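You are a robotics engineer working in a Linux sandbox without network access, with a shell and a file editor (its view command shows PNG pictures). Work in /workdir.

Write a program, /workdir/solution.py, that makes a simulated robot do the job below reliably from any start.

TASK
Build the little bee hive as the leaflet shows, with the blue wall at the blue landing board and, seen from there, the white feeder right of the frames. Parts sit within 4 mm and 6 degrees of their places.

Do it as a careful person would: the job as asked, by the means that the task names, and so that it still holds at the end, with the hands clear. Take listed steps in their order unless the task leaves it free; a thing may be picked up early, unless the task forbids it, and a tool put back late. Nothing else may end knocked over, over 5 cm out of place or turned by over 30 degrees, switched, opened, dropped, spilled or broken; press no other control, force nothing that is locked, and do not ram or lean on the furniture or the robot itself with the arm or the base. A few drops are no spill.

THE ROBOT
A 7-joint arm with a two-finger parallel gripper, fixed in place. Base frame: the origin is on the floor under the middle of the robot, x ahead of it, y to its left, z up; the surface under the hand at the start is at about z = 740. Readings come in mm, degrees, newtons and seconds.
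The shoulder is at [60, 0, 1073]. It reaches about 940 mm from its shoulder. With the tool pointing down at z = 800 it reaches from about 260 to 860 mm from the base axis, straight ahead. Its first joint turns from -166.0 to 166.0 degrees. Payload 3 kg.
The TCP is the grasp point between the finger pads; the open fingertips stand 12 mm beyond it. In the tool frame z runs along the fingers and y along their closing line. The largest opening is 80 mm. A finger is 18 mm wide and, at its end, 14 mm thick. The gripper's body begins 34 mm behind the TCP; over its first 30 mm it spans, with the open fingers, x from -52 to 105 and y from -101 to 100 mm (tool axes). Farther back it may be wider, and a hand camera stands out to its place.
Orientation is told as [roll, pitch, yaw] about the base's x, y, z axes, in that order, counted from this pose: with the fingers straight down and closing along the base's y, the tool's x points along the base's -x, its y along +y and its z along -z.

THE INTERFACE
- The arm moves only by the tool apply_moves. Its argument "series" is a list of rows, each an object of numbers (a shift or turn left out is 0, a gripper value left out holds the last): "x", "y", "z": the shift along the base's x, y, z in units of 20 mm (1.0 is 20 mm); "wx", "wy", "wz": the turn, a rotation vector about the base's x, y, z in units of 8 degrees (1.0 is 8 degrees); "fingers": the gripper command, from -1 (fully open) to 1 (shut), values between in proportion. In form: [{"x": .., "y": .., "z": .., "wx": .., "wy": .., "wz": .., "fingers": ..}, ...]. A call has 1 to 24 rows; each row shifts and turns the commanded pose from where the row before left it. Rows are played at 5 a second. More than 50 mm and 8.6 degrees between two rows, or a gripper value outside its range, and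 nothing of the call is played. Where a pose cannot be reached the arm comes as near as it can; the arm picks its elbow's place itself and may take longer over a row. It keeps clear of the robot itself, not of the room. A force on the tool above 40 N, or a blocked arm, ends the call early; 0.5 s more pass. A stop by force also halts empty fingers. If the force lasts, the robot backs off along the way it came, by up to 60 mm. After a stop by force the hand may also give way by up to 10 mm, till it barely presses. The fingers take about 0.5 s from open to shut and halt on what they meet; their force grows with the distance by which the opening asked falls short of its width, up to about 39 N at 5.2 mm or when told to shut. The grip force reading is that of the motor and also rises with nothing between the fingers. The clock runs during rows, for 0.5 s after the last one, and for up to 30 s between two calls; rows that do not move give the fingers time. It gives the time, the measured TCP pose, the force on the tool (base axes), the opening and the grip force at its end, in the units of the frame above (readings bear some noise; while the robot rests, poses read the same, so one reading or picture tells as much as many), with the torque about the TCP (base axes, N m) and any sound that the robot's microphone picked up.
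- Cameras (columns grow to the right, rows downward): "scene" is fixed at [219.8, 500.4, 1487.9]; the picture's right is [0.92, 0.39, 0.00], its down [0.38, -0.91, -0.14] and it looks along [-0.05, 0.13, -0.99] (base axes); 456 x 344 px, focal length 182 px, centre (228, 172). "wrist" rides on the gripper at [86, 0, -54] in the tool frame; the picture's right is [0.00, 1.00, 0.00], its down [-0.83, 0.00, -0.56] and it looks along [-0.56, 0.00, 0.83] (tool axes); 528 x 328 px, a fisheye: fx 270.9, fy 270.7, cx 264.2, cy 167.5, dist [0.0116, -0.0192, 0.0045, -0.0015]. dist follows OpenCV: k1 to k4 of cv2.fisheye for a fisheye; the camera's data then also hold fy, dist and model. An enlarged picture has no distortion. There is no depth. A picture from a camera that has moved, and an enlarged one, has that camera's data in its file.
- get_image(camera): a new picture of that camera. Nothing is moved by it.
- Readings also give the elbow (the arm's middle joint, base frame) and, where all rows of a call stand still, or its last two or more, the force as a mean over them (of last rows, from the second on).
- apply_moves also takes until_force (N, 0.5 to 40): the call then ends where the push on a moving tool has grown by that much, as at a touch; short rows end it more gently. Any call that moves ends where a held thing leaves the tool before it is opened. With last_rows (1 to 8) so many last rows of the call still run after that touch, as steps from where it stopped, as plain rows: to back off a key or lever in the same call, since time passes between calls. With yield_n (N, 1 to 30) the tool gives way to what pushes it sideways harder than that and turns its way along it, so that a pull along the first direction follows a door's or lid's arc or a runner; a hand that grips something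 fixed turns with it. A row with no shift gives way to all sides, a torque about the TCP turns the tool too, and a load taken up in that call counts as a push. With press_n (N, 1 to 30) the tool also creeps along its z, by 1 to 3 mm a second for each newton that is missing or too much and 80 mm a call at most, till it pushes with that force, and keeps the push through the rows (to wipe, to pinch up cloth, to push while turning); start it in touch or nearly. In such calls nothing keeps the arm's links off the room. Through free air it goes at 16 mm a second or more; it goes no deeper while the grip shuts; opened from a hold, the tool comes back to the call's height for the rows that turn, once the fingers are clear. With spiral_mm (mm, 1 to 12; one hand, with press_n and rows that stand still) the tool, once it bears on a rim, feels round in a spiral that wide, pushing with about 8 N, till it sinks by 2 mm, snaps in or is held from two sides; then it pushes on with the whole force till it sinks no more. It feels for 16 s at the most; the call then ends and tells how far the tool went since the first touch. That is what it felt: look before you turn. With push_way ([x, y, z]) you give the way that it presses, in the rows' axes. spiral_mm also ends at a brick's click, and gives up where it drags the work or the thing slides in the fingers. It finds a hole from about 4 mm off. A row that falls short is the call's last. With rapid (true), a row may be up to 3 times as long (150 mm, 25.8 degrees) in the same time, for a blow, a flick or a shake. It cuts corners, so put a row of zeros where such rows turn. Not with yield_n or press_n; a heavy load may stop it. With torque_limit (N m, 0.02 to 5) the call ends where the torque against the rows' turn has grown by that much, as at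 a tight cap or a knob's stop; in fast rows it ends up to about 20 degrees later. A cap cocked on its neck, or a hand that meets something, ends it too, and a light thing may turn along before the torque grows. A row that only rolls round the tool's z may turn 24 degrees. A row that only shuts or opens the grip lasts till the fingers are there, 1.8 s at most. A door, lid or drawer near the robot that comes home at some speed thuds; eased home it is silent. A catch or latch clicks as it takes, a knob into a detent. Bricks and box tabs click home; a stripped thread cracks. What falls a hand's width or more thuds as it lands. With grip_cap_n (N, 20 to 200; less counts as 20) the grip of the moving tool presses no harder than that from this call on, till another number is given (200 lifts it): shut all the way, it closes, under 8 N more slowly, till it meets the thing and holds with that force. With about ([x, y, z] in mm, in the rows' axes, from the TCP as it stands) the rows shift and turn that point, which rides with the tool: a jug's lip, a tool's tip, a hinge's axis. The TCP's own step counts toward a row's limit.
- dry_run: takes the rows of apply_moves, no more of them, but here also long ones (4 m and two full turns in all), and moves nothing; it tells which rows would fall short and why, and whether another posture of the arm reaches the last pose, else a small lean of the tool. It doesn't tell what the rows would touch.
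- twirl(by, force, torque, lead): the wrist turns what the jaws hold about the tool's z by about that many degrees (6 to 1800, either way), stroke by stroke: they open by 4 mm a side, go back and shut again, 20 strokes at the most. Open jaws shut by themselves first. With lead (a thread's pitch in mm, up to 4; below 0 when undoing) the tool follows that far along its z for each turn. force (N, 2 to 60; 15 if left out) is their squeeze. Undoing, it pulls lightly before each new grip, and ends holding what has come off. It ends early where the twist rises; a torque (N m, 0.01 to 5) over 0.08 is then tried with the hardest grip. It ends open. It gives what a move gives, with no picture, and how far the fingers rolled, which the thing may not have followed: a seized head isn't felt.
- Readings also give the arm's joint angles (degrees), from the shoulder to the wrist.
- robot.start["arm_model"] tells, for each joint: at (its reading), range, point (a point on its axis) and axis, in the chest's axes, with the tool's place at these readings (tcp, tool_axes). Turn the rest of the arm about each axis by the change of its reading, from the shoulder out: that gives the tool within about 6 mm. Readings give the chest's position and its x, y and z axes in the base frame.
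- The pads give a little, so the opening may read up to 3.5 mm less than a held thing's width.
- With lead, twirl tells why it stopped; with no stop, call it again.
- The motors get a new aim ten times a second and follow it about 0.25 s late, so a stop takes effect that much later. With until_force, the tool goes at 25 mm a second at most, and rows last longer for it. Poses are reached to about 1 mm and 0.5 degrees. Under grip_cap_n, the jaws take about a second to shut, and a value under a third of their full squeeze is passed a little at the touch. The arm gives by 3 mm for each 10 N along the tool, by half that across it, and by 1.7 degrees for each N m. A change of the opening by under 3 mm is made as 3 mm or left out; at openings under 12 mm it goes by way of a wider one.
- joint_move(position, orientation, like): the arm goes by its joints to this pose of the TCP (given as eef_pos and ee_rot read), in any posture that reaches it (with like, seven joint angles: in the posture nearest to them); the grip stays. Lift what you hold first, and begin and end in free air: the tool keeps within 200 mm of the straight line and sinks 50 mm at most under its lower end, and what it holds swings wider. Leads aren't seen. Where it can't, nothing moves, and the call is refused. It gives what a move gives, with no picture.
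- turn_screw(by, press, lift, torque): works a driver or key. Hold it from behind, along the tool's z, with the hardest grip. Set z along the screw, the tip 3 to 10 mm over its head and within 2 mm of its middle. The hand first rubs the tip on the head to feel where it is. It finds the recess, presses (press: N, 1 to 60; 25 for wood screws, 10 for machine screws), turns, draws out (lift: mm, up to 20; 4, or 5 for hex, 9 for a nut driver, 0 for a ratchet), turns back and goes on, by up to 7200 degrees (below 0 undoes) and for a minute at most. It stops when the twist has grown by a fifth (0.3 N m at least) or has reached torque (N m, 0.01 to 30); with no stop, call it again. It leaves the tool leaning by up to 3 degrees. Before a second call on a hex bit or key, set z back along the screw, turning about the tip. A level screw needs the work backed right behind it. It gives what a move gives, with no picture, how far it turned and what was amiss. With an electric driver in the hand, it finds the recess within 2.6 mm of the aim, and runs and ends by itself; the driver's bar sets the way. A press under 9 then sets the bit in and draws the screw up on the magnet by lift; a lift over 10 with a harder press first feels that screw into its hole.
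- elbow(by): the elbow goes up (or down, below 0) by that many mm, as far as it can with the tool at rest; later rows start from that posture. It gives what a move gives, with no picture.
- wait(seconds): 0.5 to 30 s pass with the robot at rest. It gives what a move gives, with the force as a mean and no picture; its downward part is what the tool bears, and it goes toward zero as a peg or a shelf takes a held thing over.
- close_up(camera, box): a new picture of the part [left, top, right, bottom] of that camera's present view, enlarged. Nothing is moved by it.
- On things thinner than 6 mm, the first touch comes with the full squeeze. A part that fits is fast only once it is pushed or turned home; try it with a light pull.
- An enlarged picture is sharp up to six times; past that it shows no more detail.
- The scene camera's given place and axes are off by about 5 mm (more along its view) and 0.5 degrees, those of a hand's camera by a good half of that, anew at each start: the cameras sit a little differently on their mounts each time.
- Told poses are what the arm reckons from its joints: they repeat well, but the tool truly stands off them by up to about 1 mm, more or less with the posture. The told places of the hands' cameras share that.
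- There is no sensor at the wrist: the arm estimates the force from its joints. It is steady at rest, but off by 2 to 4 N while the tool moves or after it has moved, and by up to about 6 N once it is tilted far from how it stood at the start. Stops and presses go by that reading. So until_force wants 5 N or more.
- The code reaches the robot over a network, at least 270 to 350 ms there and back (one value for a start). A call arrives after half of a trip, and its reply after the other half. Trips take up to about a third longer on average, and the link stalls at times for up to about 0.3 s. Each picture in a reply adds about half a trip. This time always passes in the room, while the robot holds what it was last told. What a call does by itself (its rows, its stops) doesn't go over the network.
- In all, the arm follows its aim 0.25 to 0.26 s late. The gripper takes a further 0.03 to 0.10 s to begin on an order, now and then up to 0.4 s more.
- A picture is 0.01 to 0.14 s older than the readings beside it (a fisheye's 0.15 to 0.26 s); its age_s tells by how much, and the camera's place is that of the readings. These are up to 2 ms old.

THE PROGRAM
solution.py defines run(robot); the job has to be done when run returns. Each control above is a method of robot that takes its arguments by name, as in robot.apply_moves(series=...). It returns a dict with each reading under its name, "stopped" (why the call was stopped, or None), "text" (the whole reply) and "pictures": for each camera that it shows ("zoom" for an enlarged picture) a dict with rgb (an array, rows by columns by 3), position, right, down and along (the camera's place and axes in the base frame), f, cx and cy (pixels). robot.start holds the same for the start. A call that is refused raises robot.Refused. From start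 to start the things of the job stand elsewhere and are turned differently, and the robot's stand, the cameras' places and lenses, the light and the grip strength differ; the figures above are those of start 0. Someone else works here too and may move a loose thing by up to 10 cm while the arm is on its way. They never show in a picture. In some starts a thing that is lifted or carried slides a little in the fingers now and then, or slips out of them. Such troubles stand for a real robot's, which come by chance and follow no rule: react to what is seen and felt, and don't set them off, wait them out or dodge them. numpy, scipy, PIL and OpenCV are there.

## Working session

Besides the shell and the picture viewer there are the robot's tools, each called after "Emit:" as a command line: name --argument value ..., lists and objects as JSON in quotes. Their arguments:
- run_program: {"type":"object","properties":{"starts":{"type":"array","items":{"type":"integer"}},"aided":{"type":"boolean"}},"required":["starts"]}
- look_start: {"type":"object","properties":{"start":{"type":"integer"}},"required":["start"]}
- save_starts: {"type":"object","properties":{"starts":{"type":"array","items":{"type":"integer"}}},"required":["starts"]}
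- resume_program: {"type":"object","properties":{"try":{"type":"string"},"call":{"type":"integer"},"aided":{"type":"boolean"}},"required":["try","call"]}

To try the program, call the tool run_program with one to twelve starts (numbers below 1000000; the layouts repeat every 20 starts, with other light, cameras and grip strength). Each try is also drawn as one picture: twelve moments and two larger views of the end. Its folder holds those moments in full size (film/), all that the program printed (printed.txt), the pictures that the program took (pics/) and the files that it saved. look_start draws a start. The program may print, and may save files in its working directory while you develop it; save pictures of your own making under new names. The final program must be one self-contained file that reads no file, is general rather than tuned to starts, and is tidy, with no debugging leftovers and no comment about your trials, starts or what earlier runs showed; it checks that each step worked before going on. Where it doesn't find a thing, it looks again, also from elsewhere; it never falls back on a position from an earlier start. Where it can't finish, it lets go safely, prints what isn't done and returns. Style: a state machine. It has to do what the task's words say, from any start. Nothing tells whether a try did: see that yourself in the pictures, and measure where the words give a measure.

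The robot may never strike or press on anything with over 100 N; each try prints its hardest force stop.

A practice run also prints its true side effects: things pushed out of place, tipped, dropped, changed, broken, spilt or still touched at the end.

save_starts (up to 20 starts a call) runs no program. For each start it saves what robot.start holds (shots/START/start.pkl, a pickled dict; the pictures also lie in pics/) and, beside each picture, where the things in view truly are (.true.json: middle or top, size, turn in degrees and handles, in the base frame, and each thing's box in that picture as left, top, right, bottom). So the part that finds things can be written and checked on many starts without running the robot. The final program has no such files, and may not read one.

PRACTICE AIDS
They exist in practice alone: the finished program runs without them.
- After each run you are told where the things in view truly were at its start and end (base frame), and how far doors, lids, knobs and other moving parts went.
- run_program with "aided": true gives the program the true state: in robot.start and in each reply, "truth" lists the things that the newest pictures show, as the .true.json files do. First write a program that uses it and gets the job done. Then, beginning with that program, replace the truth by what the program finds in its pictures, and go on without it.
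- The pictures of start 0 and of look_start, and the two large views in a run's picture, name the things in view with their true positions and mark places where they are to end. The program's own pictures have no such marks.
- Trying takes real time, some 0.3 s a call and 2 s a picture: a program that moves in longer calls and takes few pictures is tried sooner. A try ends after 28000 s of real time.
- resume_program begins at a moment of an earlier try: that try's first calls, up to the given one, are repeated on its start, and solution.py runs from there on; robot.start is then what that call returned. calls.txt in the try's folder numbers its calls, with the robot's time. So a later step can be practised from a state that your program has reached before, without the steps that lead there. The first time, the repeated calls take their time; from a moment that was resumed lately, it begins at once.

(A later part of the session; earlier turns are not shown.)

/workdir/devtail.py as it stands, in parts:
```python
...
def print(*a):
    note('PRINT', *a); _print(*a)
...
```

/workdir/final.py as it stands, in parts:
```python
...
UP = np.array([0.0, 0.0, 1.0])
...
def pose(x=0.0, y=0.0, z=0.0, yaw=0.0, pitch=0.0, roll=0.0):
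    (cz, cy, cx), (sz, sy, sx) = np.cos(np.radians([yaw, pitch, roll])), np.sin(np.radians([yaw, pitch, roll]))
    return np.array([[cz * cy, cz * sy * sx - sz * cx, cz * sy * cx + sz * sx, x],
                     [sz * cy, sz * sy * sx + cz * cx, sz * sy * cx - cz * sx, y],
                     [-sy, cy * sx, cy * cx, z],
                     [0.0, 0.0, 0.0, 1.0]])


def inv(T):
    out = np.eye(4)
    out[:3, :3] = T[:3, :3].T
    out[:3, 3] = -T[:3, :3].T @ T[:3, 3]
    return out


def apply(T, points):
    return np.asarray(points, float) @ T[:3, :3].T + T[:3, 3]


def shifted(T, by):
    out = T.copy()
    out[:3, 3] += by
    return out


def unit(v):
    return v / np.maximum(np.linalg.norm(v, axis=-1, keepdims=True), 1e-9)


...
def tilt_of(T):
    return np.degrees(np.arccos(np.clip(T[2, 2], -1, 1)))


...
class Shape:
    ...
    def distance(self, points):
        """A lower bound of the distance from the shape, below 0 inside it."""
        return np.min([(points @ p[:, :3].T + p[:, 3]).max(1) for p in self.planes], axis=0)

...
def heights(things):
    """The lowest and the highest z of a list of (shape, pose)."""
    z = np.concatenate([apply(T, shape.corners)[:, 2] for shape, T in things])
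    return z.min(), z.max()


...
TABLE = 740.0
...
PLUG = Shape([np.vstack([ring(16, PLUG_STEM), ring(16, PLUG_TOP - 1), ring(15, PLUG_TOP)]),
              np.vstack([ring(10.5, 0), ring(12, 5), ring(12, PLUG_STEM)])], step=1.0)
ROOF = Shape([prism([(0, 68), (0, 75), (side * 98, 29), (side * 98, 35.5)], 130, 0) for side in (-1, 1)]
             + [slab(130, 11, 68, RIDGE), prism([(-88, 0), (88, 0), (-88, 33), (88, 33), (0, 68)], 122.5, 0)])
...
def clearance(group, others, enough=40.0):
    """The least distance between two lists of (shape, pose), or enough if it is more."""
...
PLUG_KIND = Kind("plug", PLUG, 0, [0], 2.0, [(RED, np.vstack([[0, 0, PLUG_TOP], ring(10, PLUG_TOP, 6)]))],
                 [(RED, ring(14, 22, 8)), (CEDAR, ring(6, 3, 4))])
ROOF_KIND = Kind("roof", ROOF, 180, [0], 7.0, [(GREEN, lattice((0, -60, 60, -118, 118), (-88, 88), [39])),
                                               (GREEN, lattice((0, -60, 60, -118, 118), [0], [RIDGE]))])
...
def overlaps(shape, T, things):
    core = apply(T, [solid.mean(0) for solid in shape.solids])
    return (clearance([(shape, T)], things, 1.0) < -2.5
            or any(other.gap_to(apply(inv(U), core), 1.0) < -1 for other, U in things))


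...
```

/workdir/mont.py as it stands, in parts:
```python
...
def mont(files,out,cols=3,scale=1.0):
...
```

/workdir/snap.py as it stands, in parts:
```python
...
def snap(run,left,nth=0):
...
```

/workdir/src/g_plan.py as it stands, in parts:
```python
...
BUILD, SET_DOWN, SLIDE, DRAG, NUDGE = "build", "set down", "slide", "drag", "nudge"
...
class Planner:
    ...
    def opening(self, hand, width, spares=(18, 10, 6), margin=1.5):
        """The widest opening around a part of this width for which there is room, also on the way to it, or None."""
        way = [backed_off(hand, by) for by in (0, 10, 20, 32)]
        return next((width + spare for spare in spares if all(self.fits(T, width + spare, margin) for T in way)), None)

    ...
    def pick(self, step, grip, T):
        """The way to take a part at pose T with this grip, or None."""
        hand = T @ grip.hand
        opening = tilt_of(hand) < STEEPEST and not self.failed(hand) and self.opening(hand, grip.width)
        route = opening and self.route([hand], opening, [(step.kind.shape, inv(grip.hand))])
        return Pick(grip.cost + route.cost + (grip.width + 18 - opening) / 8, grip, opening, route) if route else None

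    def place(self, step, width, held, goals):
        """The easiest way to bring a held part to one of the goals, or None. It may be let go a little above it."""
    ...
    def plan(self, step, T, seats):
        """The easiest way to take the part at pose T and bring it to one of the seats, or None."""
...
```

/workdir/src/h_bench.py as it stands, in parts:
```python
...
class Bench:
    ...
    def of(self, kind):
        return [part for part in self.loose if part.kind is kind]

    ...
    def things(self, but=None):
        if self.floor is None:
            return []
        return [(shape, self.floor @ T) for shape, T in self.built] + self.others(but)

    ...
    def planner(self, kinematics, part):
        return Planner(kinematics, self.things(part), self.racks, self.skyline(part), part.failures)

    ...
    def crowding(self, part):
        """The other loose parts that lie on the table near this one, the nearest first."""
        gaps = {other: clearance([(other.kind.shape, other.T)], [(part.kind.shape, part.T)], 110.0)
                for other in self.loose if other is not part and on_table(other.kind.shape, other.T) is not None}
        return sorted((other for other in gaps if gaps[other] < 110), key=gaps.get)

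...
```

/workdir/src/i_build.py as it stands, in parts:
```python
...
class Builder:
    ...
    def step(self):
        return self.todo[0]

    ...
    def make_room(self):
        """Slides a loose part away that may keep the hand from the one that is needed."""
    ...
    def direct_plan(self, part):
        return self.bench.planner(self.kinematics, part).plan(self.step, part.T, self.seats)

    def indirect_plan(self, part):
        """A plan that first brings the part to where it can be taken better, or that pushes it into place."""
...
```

```bash
cd /workdir && cat snap.py; cat t73.py; cat > t97.py <<'E'
# a plug that has rolled from its pick place or from the hive till it meets something: is there a chain of plans?
from t50 import *
from multiprocessing import Pool
RUNS=['076_start270','076_start255','076_start237']
def rolled(B,part,rng):
    P=B.bench.planner(B.kinematics,part); shape=part.kind.shape
    while True:
        start=apply(B.bench.floor,np.r_[rng.uniform(-330,330),rng.uniform(-170,200),0]) if rng.random()<0.5 else part.T[:3,3]
        T=pose(*start[:2],0,rng.uniform(0,360),0,rng.choice([76,76,76,180,0])); T=shifted(T,(TABLE-heights([(shape,T)])[0])*UP)
        obst=P.things[1:]+[]
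        if clearance([(shape,T)],obst,3)<1 or overlaps(shape,T,obst): continue
        d=pose(yaw=rng.uniform(0,360))[:3,0]*1.0
        for _ in range(int(rng.exponential(130))):
            if clearance([(shape,shifted(T,d))],obst,3)<rng.uniform(0.5,1.5): break
            T=shifted(T,d)
        if B.bench.ground.distance(T[None,:3,3])[0]<15: return T
def story(B,part):
    out=[]
    for _ in range(7):
        r=B.direct_plan(part) or B.indirect_plan(part)
        if not r:
            B.part=part
            try: B.make_room()
            except Trouble: out.append('NONE'); break
            out.append(f'ROOM{np.round(B.plan.place.goal-B.part.T)[:2,3]}'); B.part.T=B.plan.place.goal; continue
        out.append(r.purpose)
        if r.purpose==BUILD: break
        part.T=r.place.goal
        if r.purpose==SET_DOWN:
            a=tilt_of(part.T); b={20:0,115:76,90:76}.get(round(a),a); U=part.T@pose(roll=b-a); part.T=shifted(U,(TABLE-heights([(part.kind.shape,U)])[0])*UP) if a!=b else part.T
    if any('ROOM' in o for o in out):
        B.todo.pop(0); roof=B.bench.of(ROOF_KIND)[0]; B.bench.loose.remove(part); r=B.direct_plan(roof) or B.indirect_plan(roof); out.append('roof:'+str(r and r.purpose))
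    return out
def one(i):
    B=snap(RUNS[i%3],2,0); part=B.bench.of(PLUG_KIND)[0]; part.T=T=rolled(B,part,np.random.default_rng(i)); t=time.time()
    gaps=[round(clearance([(PLUG,T)],[x],150)) for x in ((B.bench.hive,B.bench.floor),(ROOF,B.bench.of(ROOF_KIND)[0].T))]
    return i,apply(inv(B.bench.floor),T[:3,3])[:2].round(),round(tilt_of(T)),gaps,story(B,part),round(time.time()-t)
if __name__=='__main__':
    import builtins; _p=print
    R=[]
    for r in Pool(2).imap(one,eval(sys.argv[1])):
        R.append(r)
        if 'NONE' in r[4] or 'build' not in r[4] or any('ROOM' in o for o in r[4]): _p(*r,flush=True)
    _p(len(R),Counter(len(r[4]) for r in R if 'build' in r[4]))
E
time timeout 560 python t97.py 'range(60)' | grep -v "in the way"
```

```text
from sv import *
def snap(run,left,nth=0):
    s=[s for s in pickle.load(open(rundir(run)+'/snaps.pkl','rb')) if s['left']==left][nth]
    class R: start=s['start']; Refused=KeyError
    B=Builder(R()); B.arm.mount,B.arm.opening,B.bench.floor=s['mount'],s['opening'],s['floor']
    for T in s['built'][1:]: B.bench.add(B.todo.pop(0).kind.shape,T)
    B.bench.loose=[Part(KINDS[n],T) for n,T in s['loose']]
    B.bench.homes=[(KINDS[n],T) for n,T in s.get('homes',s['loose'])]; B.bench.racks=racks(B.bench.homes); B.bench.ground=Shape(s['ground'],step=500)
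    return B
from t72 import *
from multiprocessing import Pool
import io,contextlib
C=cases(os.environ.get('PAT','mc_post[01].pkl')) if (os:=__import__('os')) else None
def story(B,part,n=12):
    out=[]; part.fallen=True; t=time.time()
    for _ in range(n):
        try: B.choose()
        except Trouble: out.append('NONE'); break
        r,p=B.plan,B.part
        out.append(('' if p is part else '+')+f"{r.purpose}:t{tilt_of(p.T@r.pick.grip.hand):.0f}")
        p.T=r.place.goal
        if r.purpose==BUILD:
            B.advance()
            if p is part: break
        elif r.purpose==SET_DOWN:
            a=tilt_of(p.T); b={25:0,20:0,125:90,115:90}.get(round(a),a); U=p.T@pose(roll=b-a); p.T=shifted(U,(TABLE-heights([(p.kind.shape,U)])[0])*UP) if a!=b else p.T
    return ' '.join(out)+f' {time.time()-t:.0f}s'
def one(i):
    B,part=setup(C[i]); r=story(B,part)
    return i,r,tile(B,part,i)
if __name__=='__main__':
    idx=[i for i,c in enumerate(C) if 'build' not in c[4]] if len(sys.argv)<2 else eval(sys.argv[1])
    t=time.time(); R=Pool(2).map(one,idx,1); pickle.dump(R,open('mc_last.pkl','wb'))
    bad=[r for r in R if not re.search(r'(^| )build',r[1])]
    print(len(R),'bad',len(bad),f'{time.time()-t:.0f}s',[r[0] for r in bad])
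    for i,s,_ in (bad if len(R)>12 else R): print(i,s)
    if bad: mont([r[2] for r in bad[:48]],'pics/m.png',8,0.8)
3 [140.  -0.] 76 [1, 78] ['NONE'] 2
18 [135. -70.] 0 [1, 104] ['NONE'] 6
19 [-290.  107.] 76 [110, 150] ['NONE'] 1
20 [-360.  147.] 76 [150, 150] ['NONE'] 1
23 [  99. -115.] 76 [2, 150] ['NONE'] 1
27 [136. -57.] 0 [2, 96] ['NONE'] 5
30 [ -24. -158.] 76 [26, 150] ['NONE'] 1
33 [123.  23.] 76 [2, 60] ['ROOM[ 100. -173.]', 'set down', 'build', 'roof:build'] 3
39 [135. -34.] 180 [1, 88] ['NONE'] 1
44 [-149.  -21.] 76 [2, 150] ['NONE'] 2
60 Counter({3: 19, 2: 16, 1: 9, 4: 7})
real	1m49.331s
user	3m33.743s
sys	0m0.697s
```

```bash
cd /workdir && cat > t98.py <<'E'
from t97 import *
def tile(B,part,i,k=0.55):
    im=np.full((330,440,3),255,np.uint8); F=inv(B.bench.floor)
    f=lambda p:np.int32(np.c_[190+apply(F,p)[:,0]*k*0.8,190-apply(F,p)[:,1]*k*0.8])
    cv2.polylines(im,[cv2.convexHull(f(B.bench.ground.corners))],True,(0,200,0))
    for s,T in B.bench.things()+B.bench.racks:
        for so in s.solids: cv2.polylines(im,[cv2.convexHull(f(apply(T,so)))],True,(0,0,255) if s is PLUG else (0,0,0))
    c=f(np.array([part.T[:3,3]]))[0]; d=f(np.array([part.T[:3,3]+unit((B.kinematics.shoulder-part.T[:3,3])*[1,1,0])*80]))[0]; cv2.line(im,tuple(map(int,c)),tuple(map(int,d)),(255,0,0))
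    cv2.putText(im,str(i),(4,14),0,0.5,(0,0,0)); return im
if __name__=='__main__':
    ims=[]
    for i in eval(sys.argv[1]):
        B=snap(RUNS[i%3],2,0); part=B.bench.of(PLUG_KIND)[0]; part.T=T=rolled(B,part,np.random.default_rng(i)); ims.append(tile(B,part,i))
        P=B.bench.planner(B.kinematics,part); H=B.step.handles+B.step.grips
        print(i,'radius',round(np.linalg.norm(T[:2,3]-[60,0])),'open',sum(bool(tilt_of(T@g.hand)<66 and P.opening(T@g.hand,g.width)) for g in H),'pick',sum(bool(P.pick(B.step,g,T)) for g in H),[p.kind.name for p in B.bench.crowding(part)])
    mont(ims,'pics/m.png',3,1.0)
E
python t98.py '[3,18,19,23,27,30,33,39,44]'
```

```text
3 radius 611 open 0 pick 0 ['roof']
18 radius 555 open 0 pick 0 []
19 radius 516 open 0 pick 0 []
23 radius 499 open 0 pick 0 []
27 radius 566 open 0 pick 0 []
30 radius 387 open 0 pick 0 []
33 radius 619 open 0 pick 0 ['roof']
39 radius 582 open 0 pick 0 []
44 radius 518 open 0 pick 0 []
```

View /workdir/pics/m.png

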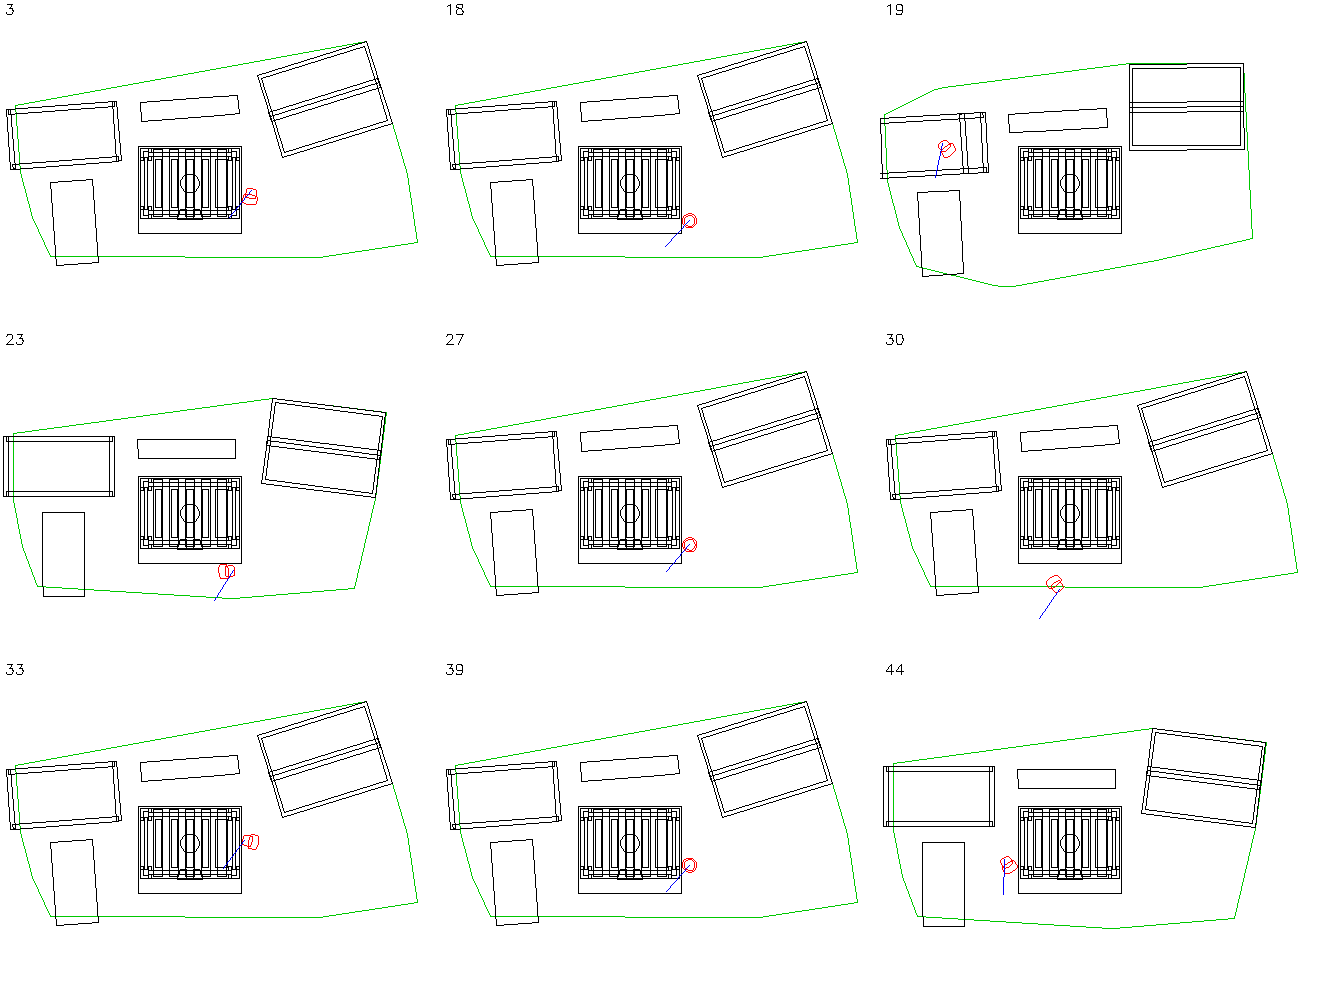

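```bash
cd /workdir && sed -i 's/\[76,76,76,180,0\]/[90,90,90,90,180,0]/; s/{20:0,115:76,90:76}/{20:0,115:90}/; s/rng.exponential(130)/rng.exponential(220)/' t97.py && time timeout 570 python t97.py 'range(100)' | grep -v "in the way"
```

```text
3 [140.  -1.] 90 [1, 81] ['NONE'] 1
12 [304. 100.] 90 [150, 1] ['NONE'] 1
17 [  18. -158.] 90 [36, 150] ['NONE'] 1
18 [135. -70.] 0 [1, 104] ['NONE'] 5
19 [-135.   32.] 0 [1, 150] ['NONE'] 7
20 [-377.  139.] 90 [150, 150] ['NONE'] 0
21 [ 40. 133.] 90 [2, 120] ['NONE'] 1
22 [-195.   38.] 90 [53, 150] ['NONE'] 1
27 [136. -57.] 0 [2, 96] ['NONE'] 5
33 [122.  23.] 90 [2, 59] ['ROOM[ 100. -173.]', 'set down', 'build', 'roof:build'] 2
39 [135. -34.] 180 [1, 88] ['NONE'] 1
44 [-150.  -21.] 90 [2, 150] ['NONE'] 1
45 [136.  50.] 180 [2, 63] ['ROOM[ 100. -173.]', 'NONE', 'roof:build'] 2
49 [265.  78.] 180 [131, 1] ['ROOM[35. 35.]', 'set down', 'drag', 'set down', 'build', 'roof:set down'] 16
51 [195.  52.] 90 [60, 1] ['ROOM[ 100. -173.]', 'set down', 'set down', 'build', 'roof:build'] 3
61 [179.  90.] 90 [38, 2] ['ROOM[35. 35.]', 'drag', 'set down', 'build', 'roof:set down'] 10
68 [-209.  212.] 90 [109, 150] ['NONE'] 1
72 [450. 149.] 90 [150, 1] ['ROOM[-43.  25.]', 'NONE', 'roof:build'] 4
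75 [-226.   42.] 180 [92, 150] ['NONE'] 1
81 [-310.  156.] 90 [150, 150] ['NONE'] 1
83 [-401.  167.] 90 [150, 150] ['NONE'] 0
86 [ -13. -160.] 90 [35, 150] ['NONE'] 1
88 [-244.    5.] 90 [93, 150] ['NONE'] 0
90 [177. 151.] 180 [45, 1] ['ROOM[ 100. -173.]', 'set down', 'ROOM[-50. -87.]', 'NONE', 'roof:build'] 7
100 Counter({3: 34, 2: 27, 4: 10, 1: 6, 5: 2, 6: 1})
real	3m3.894s
user	6m0.913s
sys	0m0.633s
```

```bash
cd /workdir && cmp solution.py final_070.py && echo same && wc -l solution.py src/*.py && ls | head -150 | tr '\n' ' '
```

```text
same
  2146 solution.py
   163 src/a_geo.py
    86 src/b_kit.py
   242 src/c_vis.py
   120 src/d_arm.py
   120 src/e_move.py
   328 src/f_find.py
   307 src/g_plan.py
   160 src/h_bench.py
   708 src/i_build.py
  4380 total
cases.pkl cv.py data.py dev.py devtail.py dv.py e1.py e2.py e3.py e4.py e5.py e6.py e7.py ed.py extra.pkl feat.py fin.py final.py final_036.py final_044.py final_055.py final_062.py final_070.py fv.py inhand.pkl keep.py kin.py mc0.txt mc1.txt mc_block.pkl mc_last.pkl mc_plug.pkl mc_post0.pkl mc_post1.pkl mcb.txt mk.sh mkset.py mont.py nt.sh o1.txt o2.txt old_d_arm.py pics plug.pkl probe.py pv.py rs.py rs0.py runs shots show.py snap.py solution.py src src_036 src_044 src_055 src_062 src_070 start0 survey.py survey.txt survey2.py sv.py t1.py t10.py t11.py t12.py t13.py t14.py t15.py t16.py t17.py t18.py t2.py t20.py t21.py t22.py t23.py t24.py t25.py t26.py t27.py t28.py t29.py t3.py t30.py t31.py t32.py t33.py t34.py t35.py t36.py t37.py t38.py t39.py t4.py t40.py t41.py t42.py t43.py t44.py t5.py t50.py t51.py t52.py t53.py t54.py t55.py t56.py t57.py t58.py t59.py t6.py t60.py t61.py t62.py t7.py t70.py t71.py t72.py t73.py t74.py t75.py t76.py t77.py t78.py t79.py t8.py t80.py t81.py t82.py t83.py t84.py t85.py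 t86.py t87.py t88.py t89.py t9.py t90.py t91.py t92.py t93.py t94.py t95.out t95.py t96.py t97.py t98.py 
```

```bash
cd /workdir && cat src/i_build.py | sed -n 1,360p
```

```text
# ---------------------------------------------------------------- the state machine

HIGH = TABLE + 285.0                     # the hand stays above this over parts of the table that it does not know
HINT, THERE, SURE = 0.25, 0.38, 0.5      # beliefs: worth a closer look, still in its place, settled
STANCES = [(0, 20), (-65, 4), (65, 4), (0, 52), (0, -5), (0, 32), (-50, 20), (50, 20), (0, 8), (0, 44),
           (180, 20), (180, 4), (0, -18), (-50, 44), (50, 44), (180, 44), (0, 60)]     # turn and pitch of a look
HOPS = 1.7 * np.array([(0, 0), (1, 0), (-1, 0), (0, 1), (0, -1), (0, 0), (1, 1), (-1, -1), (-1, 1), (1, -1),
                       (0, 0), (2, 0), (-2, 0), (0, 2), (0, -2)])     # shifts of the aim after misses, five to a grip
SEATED = 3.2                             # how far from its seat a part may be seen
WALLS = (END_KIND, BACK_KIND, BLUE_KIND)
PATIENCE = 18                            # troubles in one step before the work is given up


def note(*what):
    pass


class Builder:
    """Each state is a method that returns the next state."""

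    def __init__(self, robot):
        self.robot, self.arm, self.bench = robot, Arm(robot), Bench()
        self.kinematics = self.arm.kinematics
        self.todo, self.done = leaflet_steps(), []
        self.lookouts, self.close_ups = [], []
        self.part = self.plan = self.origin = self.aim = None
        self.held = self.looks = None    # the held part's pose in the hand: as it is taken to be, as last seen
        self.aside, self.share = None, 0.0    # the first picture of that look, and how well it fitted
        self.troubles, self.misses, self.dropped = 0, Counter(), False

    def run(self):
        state = self.find_floor
        while state:
            note("STATE", state.__name__)
            try:
                state = state()
            except (Trouble, self.robot.Refused) as trouble:
                print(f"{self.step.kind.name if self.todo else 'at the end'}: {trouble}")
                self.troubles += 1
                if state == self.withdraw:
                    state = self.report
                else:
                    state = self.recover if self.troubles < PATIENCE + 3 else self.withdraw

    @property
    def step(self):
        return self.todo[0]

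    @property
    def load(self):
        return [] if self.held is None else [(self.part.kind.shape, self.held)]

    @property
    def seats(self):
        return [self.bench.floor @ seat for seat in self.step.seats]

    @property
    def goal(self):
        """Where the held part is to go; a seat moves with the floor board."""
        planned = self.plan.place.goal
        if self.plan.purpose != BUILD:
            return planned
        return min(self.seats, key=lambda seat: np.linalg.norm(turn_between(seat, planned)))

    @property
    def sideways(self):
        return self.plan.purpose == BUILD and self.step.way[2] == 0

    # ---- getting about

    def lack(self, level):
        return level - heights(outfit(self.arm.hand, self.arm.gap, self.load))[0]

    def rise(self, level):
        """Lifts the hand and its load to the level: straight up, and where the arm cannot do so, by its joints."""
        arm = self.arm
        if self.lack(level) > 6:
            arm.play(arm.rows(arm.hand, shifted(arm.hand, self.lack(level) * UP), 30.0, 7.0))
        for share in (0, 0.2, 0.4):
            if self.lack(level) > 40:
                outward = arm.hand[:3, 3] * [1, 1, 0]
                target = shifted(arm.hand, self.lack(level) * UP + share * (520 * unit(outward) - outward))
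                postures = [q for q in self.kinematics.solutions(target) if np.abs(q - arm.joints).max() < 40]
                if postures:
                    note("unbend", share, arm.joints)
                    costs = [np.abs(q - arm.joints).max() / 10 + self.kinematics.cost(q) for q in postures]
                    arm.jump(target, postures[np.argmin(costs)])

    def travel(self, target, joints):
        """Goes over the things on the table to a pose that is above them all, and tells whether it got there."""
        shift, turn = self.arm.off(target)
        skyline = self.bench.skyline(self.part)
        if (self.lack(skyline) < 0 and shift < 150 and turn < 20 and np.abs(joints - self.arm.joints).max() < 40
                and self.arm.can_follow([target])):
            self.arm.follow([target])
            return True
        self.rise(skyline + 55)
        self.check_hold()
        if self.lack(skyline) > 0:
            raise Trouble("the arm does not get clear of the table")
        return self.arm.cross(target, joints, self.load)

    def go_to(self, hand):
        """Travels to a pose if that is easy to reach, and tells whether it did."""
        cost, joints = self.kinematics.follow([hand])
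        return cost < 3 and self.travel(hand, joints[0])

    def looks_at(self, point, radius=None):
        """Pictures of a place from high up, each from another side, enlarged to the radius if one is given."""
        azimuth, level = self.kinematics.azimuth(point), max(HIGH, self.bench.skyline() + 60)
        around, stands, taken = point + ring(12, 0, 8), [], []
        for turn, pitch in STANCES:
            hands = (self.arm.viewpoint(point, distance, azimuth + turn, pitch) for distance in range(250, 990, 15))
            stands.append(next(T for T in hands if heights(outfit(T, 80))[0] > level))
        for hand in sorted(stands, key=lambda T: self.bench.hidden((T @ self.arm.camera)[:3, 3], around) > 0.6):
            along = (hand @ self.arm.camera)[:3, 2]
            if all(along @ other < 0.945 for other in taken) and self.go_to(hand):
                taken.append(along)
                yield self.arm.shoot(radius and point + ring(radius, 0, 8))

    def pictures(self, point, count, radius=None):
        return list(itertools.islice(self.looks_at(point, radius), count))

    def spot(self, azimuth, radius):
        return apply(pose(*self.kinematics.shoulder[:2], TABLE, azimuth), [radius, 0, 0])

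    # ---- getting to know the table

    def find_floor(self):
        self.arm.open_to(80)
        view = self.arm.shoot()
        self.arm.gains = white_balance([view], [apply(T, SHANK) for _, T in fingers(view.hand, 80)], SHANK_TINT)
        scene = [View(self.robot.get_image(camera="scene")["pictures"]["scene"])] * (self.troubles < 2)
        round_trip = (self.pictures(self.spot(azimuth, 560), 1) for azimuth in (60, 20, -20, -60, 100, -100))
        for views in itertools.chain([scene], round_trip):
            for rating, T in locate(views, FLOOR_KIND, self.kinematics.shoulder, 900):
                note("floor", rating, T[:2, 3])
                if rating > THERE:
                    self.bench.floor = T
                    return self.calibrate
        raise Trouble("the floor board is not to be seen")

    def calibrate(self):
        """Looks at the floor board from several sides, which tells how the camera sits and how it tints things."""
        centre = apply(self.bench.floor, BOARD * UP)
        azimuth = self.kinematics.azimuth(centre)
        radius = np.linalg.norm((centre - self.kinematics.shoulder)[:2]) + 75
        self.lookouts = [self.arm.shoot() for turn in (34, -28, 0)
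                         if self.go_to(self.arm.viewpoint(self.spot(azimuth + turn, radius), 490, azimuth + turn, 18))]
        if not self.lookouts:
            raise Trouble("the arm does not get over the table")
        found = locate(self.lookouts[-1:], FLOOR_KIND, centre, 250)
        if not found or found[0][0] < HINT:
            raise Trouble("the floor board is not where it seemed to be")
        floor = found[0][1]
        near = [self.arm.shoot(apply(floor, 1.1 * FLOOR.corners))
                for turn, pitch, distance in ((-80, 5, 330), (0, 34, 300), (80, 5, 330), (0, 0, 300))
                if self.go_to(self.arm.viewpoint(apply(floor, BOARD * UP), distance, azimuth + turn, pitch))]
        mount, sag, floor = calibrate(self.lookouts + near, floor)
        gains = white_balance(self.lookouts + near, [apply(floor, p) for _, p in FLOOR_KIND.spots], FLOOR_TINT)
        for view in self.lookouts + near:
            view.balance(gains)
        beliefs = [belief([view], FLOOR_KIND, floor) for view in near]
        note("cal", found[0][0], mount[:3, 3], sag, beliefs, floor[:2, 3], yaw_of(floor), self.arm.gains, gains)
        if len(near) < 2 or min(beliefs) < SURE:
            raise Trouble("the pictures of the floor board do not agree")
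        self.arm.mount, self.arm.sag, self.arm.gains, self.bench.floor = mount, sag, gains, floor
        return self.survey

    def survey(self):
        for kind, count in KIT.items():
            if len(self.bench.of(kind)) < count:
                self.find(kind, count)
        self.bench.take_stock()
        self.lookouts, self.troubles = [], 0
        return self.choose

    def places(self):
        """Places on the table around the floor board."""
        azimuth = self.kinematics.azimuth(self.bench.floor[:3, 3])
        return [self.spot(azimuth + turn, radius) for turn, radius in
                ((25, 360), (-15, 400), (-25, 780), (25, 720), (0, 700), (55, 500), (-50, 560))]

    def sights(self):
        """Sets of pictures to search: those at hand, then new ones from more and more places."""
        yield self.lookouts
        yield from (views for _, views in self.close_ups[::-1])
        yield from (self.pictures(place, 1) for place in self.places())

    def find(self, kind, count):
        """Searches until count parts of the kind are known that stand as they should, and tells whether they are."""
        bench, doubted = self.bench, []
        for views in self.sights():
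            missing = count - len(bench.of(kind))
            for rating, T in locate(views, kind, bench.floor[:3, 3], 680, bench.things(), missing + 1):
                if rating > HINT and not any(alike(kind, T, U, 8) for U in doubted):
                    doubted.append(T)
                    note("hint", kind.name, rating, T[:2, 3])
                    self.examine(kind, T)
                    if len(bench.of(kind)) >= count:
                        return True
        return False

    def examine(self, kind, T):
        """Looks closer, from two sides, at what may be a part, and notes it if it is one."""
        bench, centre = self.bench, apply(T, kind.shape.centre)
        at_hand = [views for point, views in self.close_ups
                   if np.linalg.norm((point - centre)[:2]) + kind.shape.radius < 165]
        for views in at_hand[-1:] + [None]:
            if views is None:
                views = self.pictures(centre, 2, max(kind.shape.radius + 30, 130))
                self.close_ups.append((centre, views))
            if len(views) < 2:
                continue
            fits = [bench.sight_part(views, kind, T)]
            if fits[0][1] < 0.65:
                fits += [bench.sight_part(views, kind, guess)
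                         for _, guess in locate(views, kind, centre, kind.shape.radius + 20, bench.things())]
            U, rating = max(fits, key=lambda fit: fit[1])
            note("examined", kind.name, rating, U[:3, 3], yaw_of(U))
            if rating > SURE and not overlaps(kind.shape, U, bench.things()):
                return bench.loose.append(Part(kind, U))

    # ---- taking a part

    def choose(self):
        """Picks the part for the next step, and plans how to move it."""
        step, bench = self.step, self.bench
        self.part, self.close_ups = None, []
        if self.troubles >= PATIENCE:
            return self.withdraw
        if not bench.of(step.kind) and not self.find(step.kind, 1):
            raise Trouble("it is not to be seen")
        for fallen, method in itertools.product((True, False), (self.direct_plan, self.indirect_plan)):
            plans = [(method(part), part) for part in bench.of(step.kind) if part.fallen == fallen]
            if any(plan for plan, _ in plans):
                self.plan, self.part = min((p for p in plans if p[0]), key=lambda p: p[0].pick.cost + p[0].place.cost)
                note("plan", step.kind.name, self.plan.purpose, self.plan.pick.cost, self.plan.place.cost, self.plan.pick.grip.hand[:3, 3], tilt_of(self.plan.pick.grip.hand), self.plan.place.drop)
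                self.troubles += 0.5 * (self.plan.purpose != BUILD)
                return self.approach
        self.part = max(bench.of(step.kind), key=lambda part: part.fallen)
        self.part.failures = []
        self.troubles += 1
        return self.make_room

    def make_room(self):
        """Slides a loose part away that may keep the hand from the one that is needed."""
        bench, needed = self.bench, self.part
        for part in bench.crowding(needed):
            step = next(step for step in self.todo if step.kind is part.kind)
            planner = bench.planner(self.kinematics, part)
            plan = planner.slide_off(step, part.T, (needed.kind.shape, needed.T), bench.ground)
            if plan:
                print(f"{part.kind.name}: it is in the way")
                self.plan, self.part = plan, part
                return self.approach
        raise Trouble("there is no way to move it")

    def direct_plan(self, part):
        return self.bench.planner(self.kinematics, part).plan(self.step, part.T, self.seats)

    def indirect_plan(self, part):
        """A plan that first brings the part to where it can be taken better, or that pushes it into place."""
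        step, bench, planner = self.step, self.bench, self.bench.planner(self.kinematics, part)
        flat, seat = on_table(part.kind.shape, part.T) is not None, self.seated(part.T, 12)
        return (seat is not None and part.kind in HANGING and planner.nudge(part.kind.shape, part.T, seat)
                or flat and planner.slide(step, part.T, self.seats, bench.ground)
                or self.set_down_plan(part, planner)
                or seat is None and planner.drag(step, part.T, bench.ground))

    def set_down_plan(self, part, planner):
        """A plan to set the part down elsewhere. The round plug, on its head, may be taken as turned any way."""
        berths = self.bench.berths(part, self.step.lies)
        for turn in [45] * 8 if part.kind is PLUG_KIND and tilt_of(part.T) > 150 else [0]:
            part.T = part.T @ pose(yaw=turn)
            plan = planner.set_down(self.step, part.T, self.seats, berths)
            if plan:
                return plan
        return None

    def still_there(self):
        """Fits the part to a new picture. Returns how far it is from where it was taken to be, or None."""
        part = self.part
        view = self.arm.shoot(apply(part.T, part.kind.shape.centre) + ring(part.kind.shape.radius + 20, 0, 8))
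        if len(view.edges(part.kind.shape, part.T, self.bench.things(part))[0]) < 30:
            return 0.0
        T = self.bench.sight_part([view], part.kind, part.T, part)[0]
        rating = self.bench.confirms([view], part, T)
        note("there", rating, apply(inv(part.T), T[:3, 3]), yaw_of(inv(part.T) @ T))
        if rating < THERE:
            return None
        way, part.T = separation(part.kind.shape, T, part.T), T
        return way

    def approach(self):
        """Goes above the part and then near it, checking each time that it is still where it was."""
        arm, part, pick = self.arm, self.part, self.plan.pick
        hand, clear, top = pick.route.path
        if arm.gap < 70:
            arm.open_to(80)
        onward = self.plan.place.route.path[1:] if self.plan.purpose in (SLIDE, DRAG, NUDGE) else []
        if not (self.travel(top, pick.route.joints) and arm.can_follow([clear, hand, *onward])):
            part.failures.append(hand)
            self.troubles += 0.5
            note("banned")
            return self.choose
        for near in (False, True):
            arm.follow([backed_off(part.T @ pick.grip.hand, 45) if near else clear])
            way = self.still_there()
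            if way is None or way > 5:
                print(f"{part.kind.name}: it has moved")
                self.troubles += 0.5
                arm.follow([clear, top])
                return self.search if way is None else self.choose
        return {DRAG: self.drag, NUDGE: self.nudge}.get(self.plan.purpose, self.grasp)

    def take_hold(self):
        """Shuts the fingers on the part and tells whether they hold it. If not, they open again."""
        arm, pick = self.arm, self.plan.pick
        hand = self.part.T @ pick.grip.hand
        arm.open_to(pick.opening)
        met = arm.glide(hand, 5.0, until_force=10)
        if not met:
            arm.settle(hand)
            arm.open_to(0)
        note("gap", met, arm.gap, arm.off(hand), arm.reading["ft_force"])
        if met or abs(arm.gap - pick.grip.width) > 4:
            print(f"{self.part.kind.name}: the fingers did not get hold of it")
            self.troubles += 1
            arm.open_to(pick.opening)
            return False
        self.held = self.looks = inv(pick.grip.hand)
        return True

    def grasp(self):
        self.origin = self.part.T
        if not self.take_hold():
            self.part.failures.append(self.origin @ self.plan.pick.grip.hand)
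            self.arm.follow(self.plan.pick.route.path[1:], 15.0)
            return self.search
        return self.slide if self.plan.purpose == SLIDE else self.lift

    def slide(self):
        path = self.plan.place.route.path
        self.arm.follow(path[1:-2], 12.0)
        T = self.arm.hand @ self.held
        self.part.T = slid(self.origin, [*(T - self.origin)[:2, 3], yaw_of(T @ inv(self.origin))])
        self.arm.open_to(self.plan.pick.opening)
        self.held = None
        self.arm.follow(path[-2:])
        return self.choose

    def drag(self):
        """Presses the shut fingers on the part and draws it along."""
        arm, path = self.arm, self.plan.place.route.path
        shift = path[-3][:3, 3] - path[0][:3, 3]
        arm.open_to(0)
        arm.glide(shifted(self.part.T @ self.plan.pick.grip.hand, -8 * UP), 2.5, until_force=6)
```

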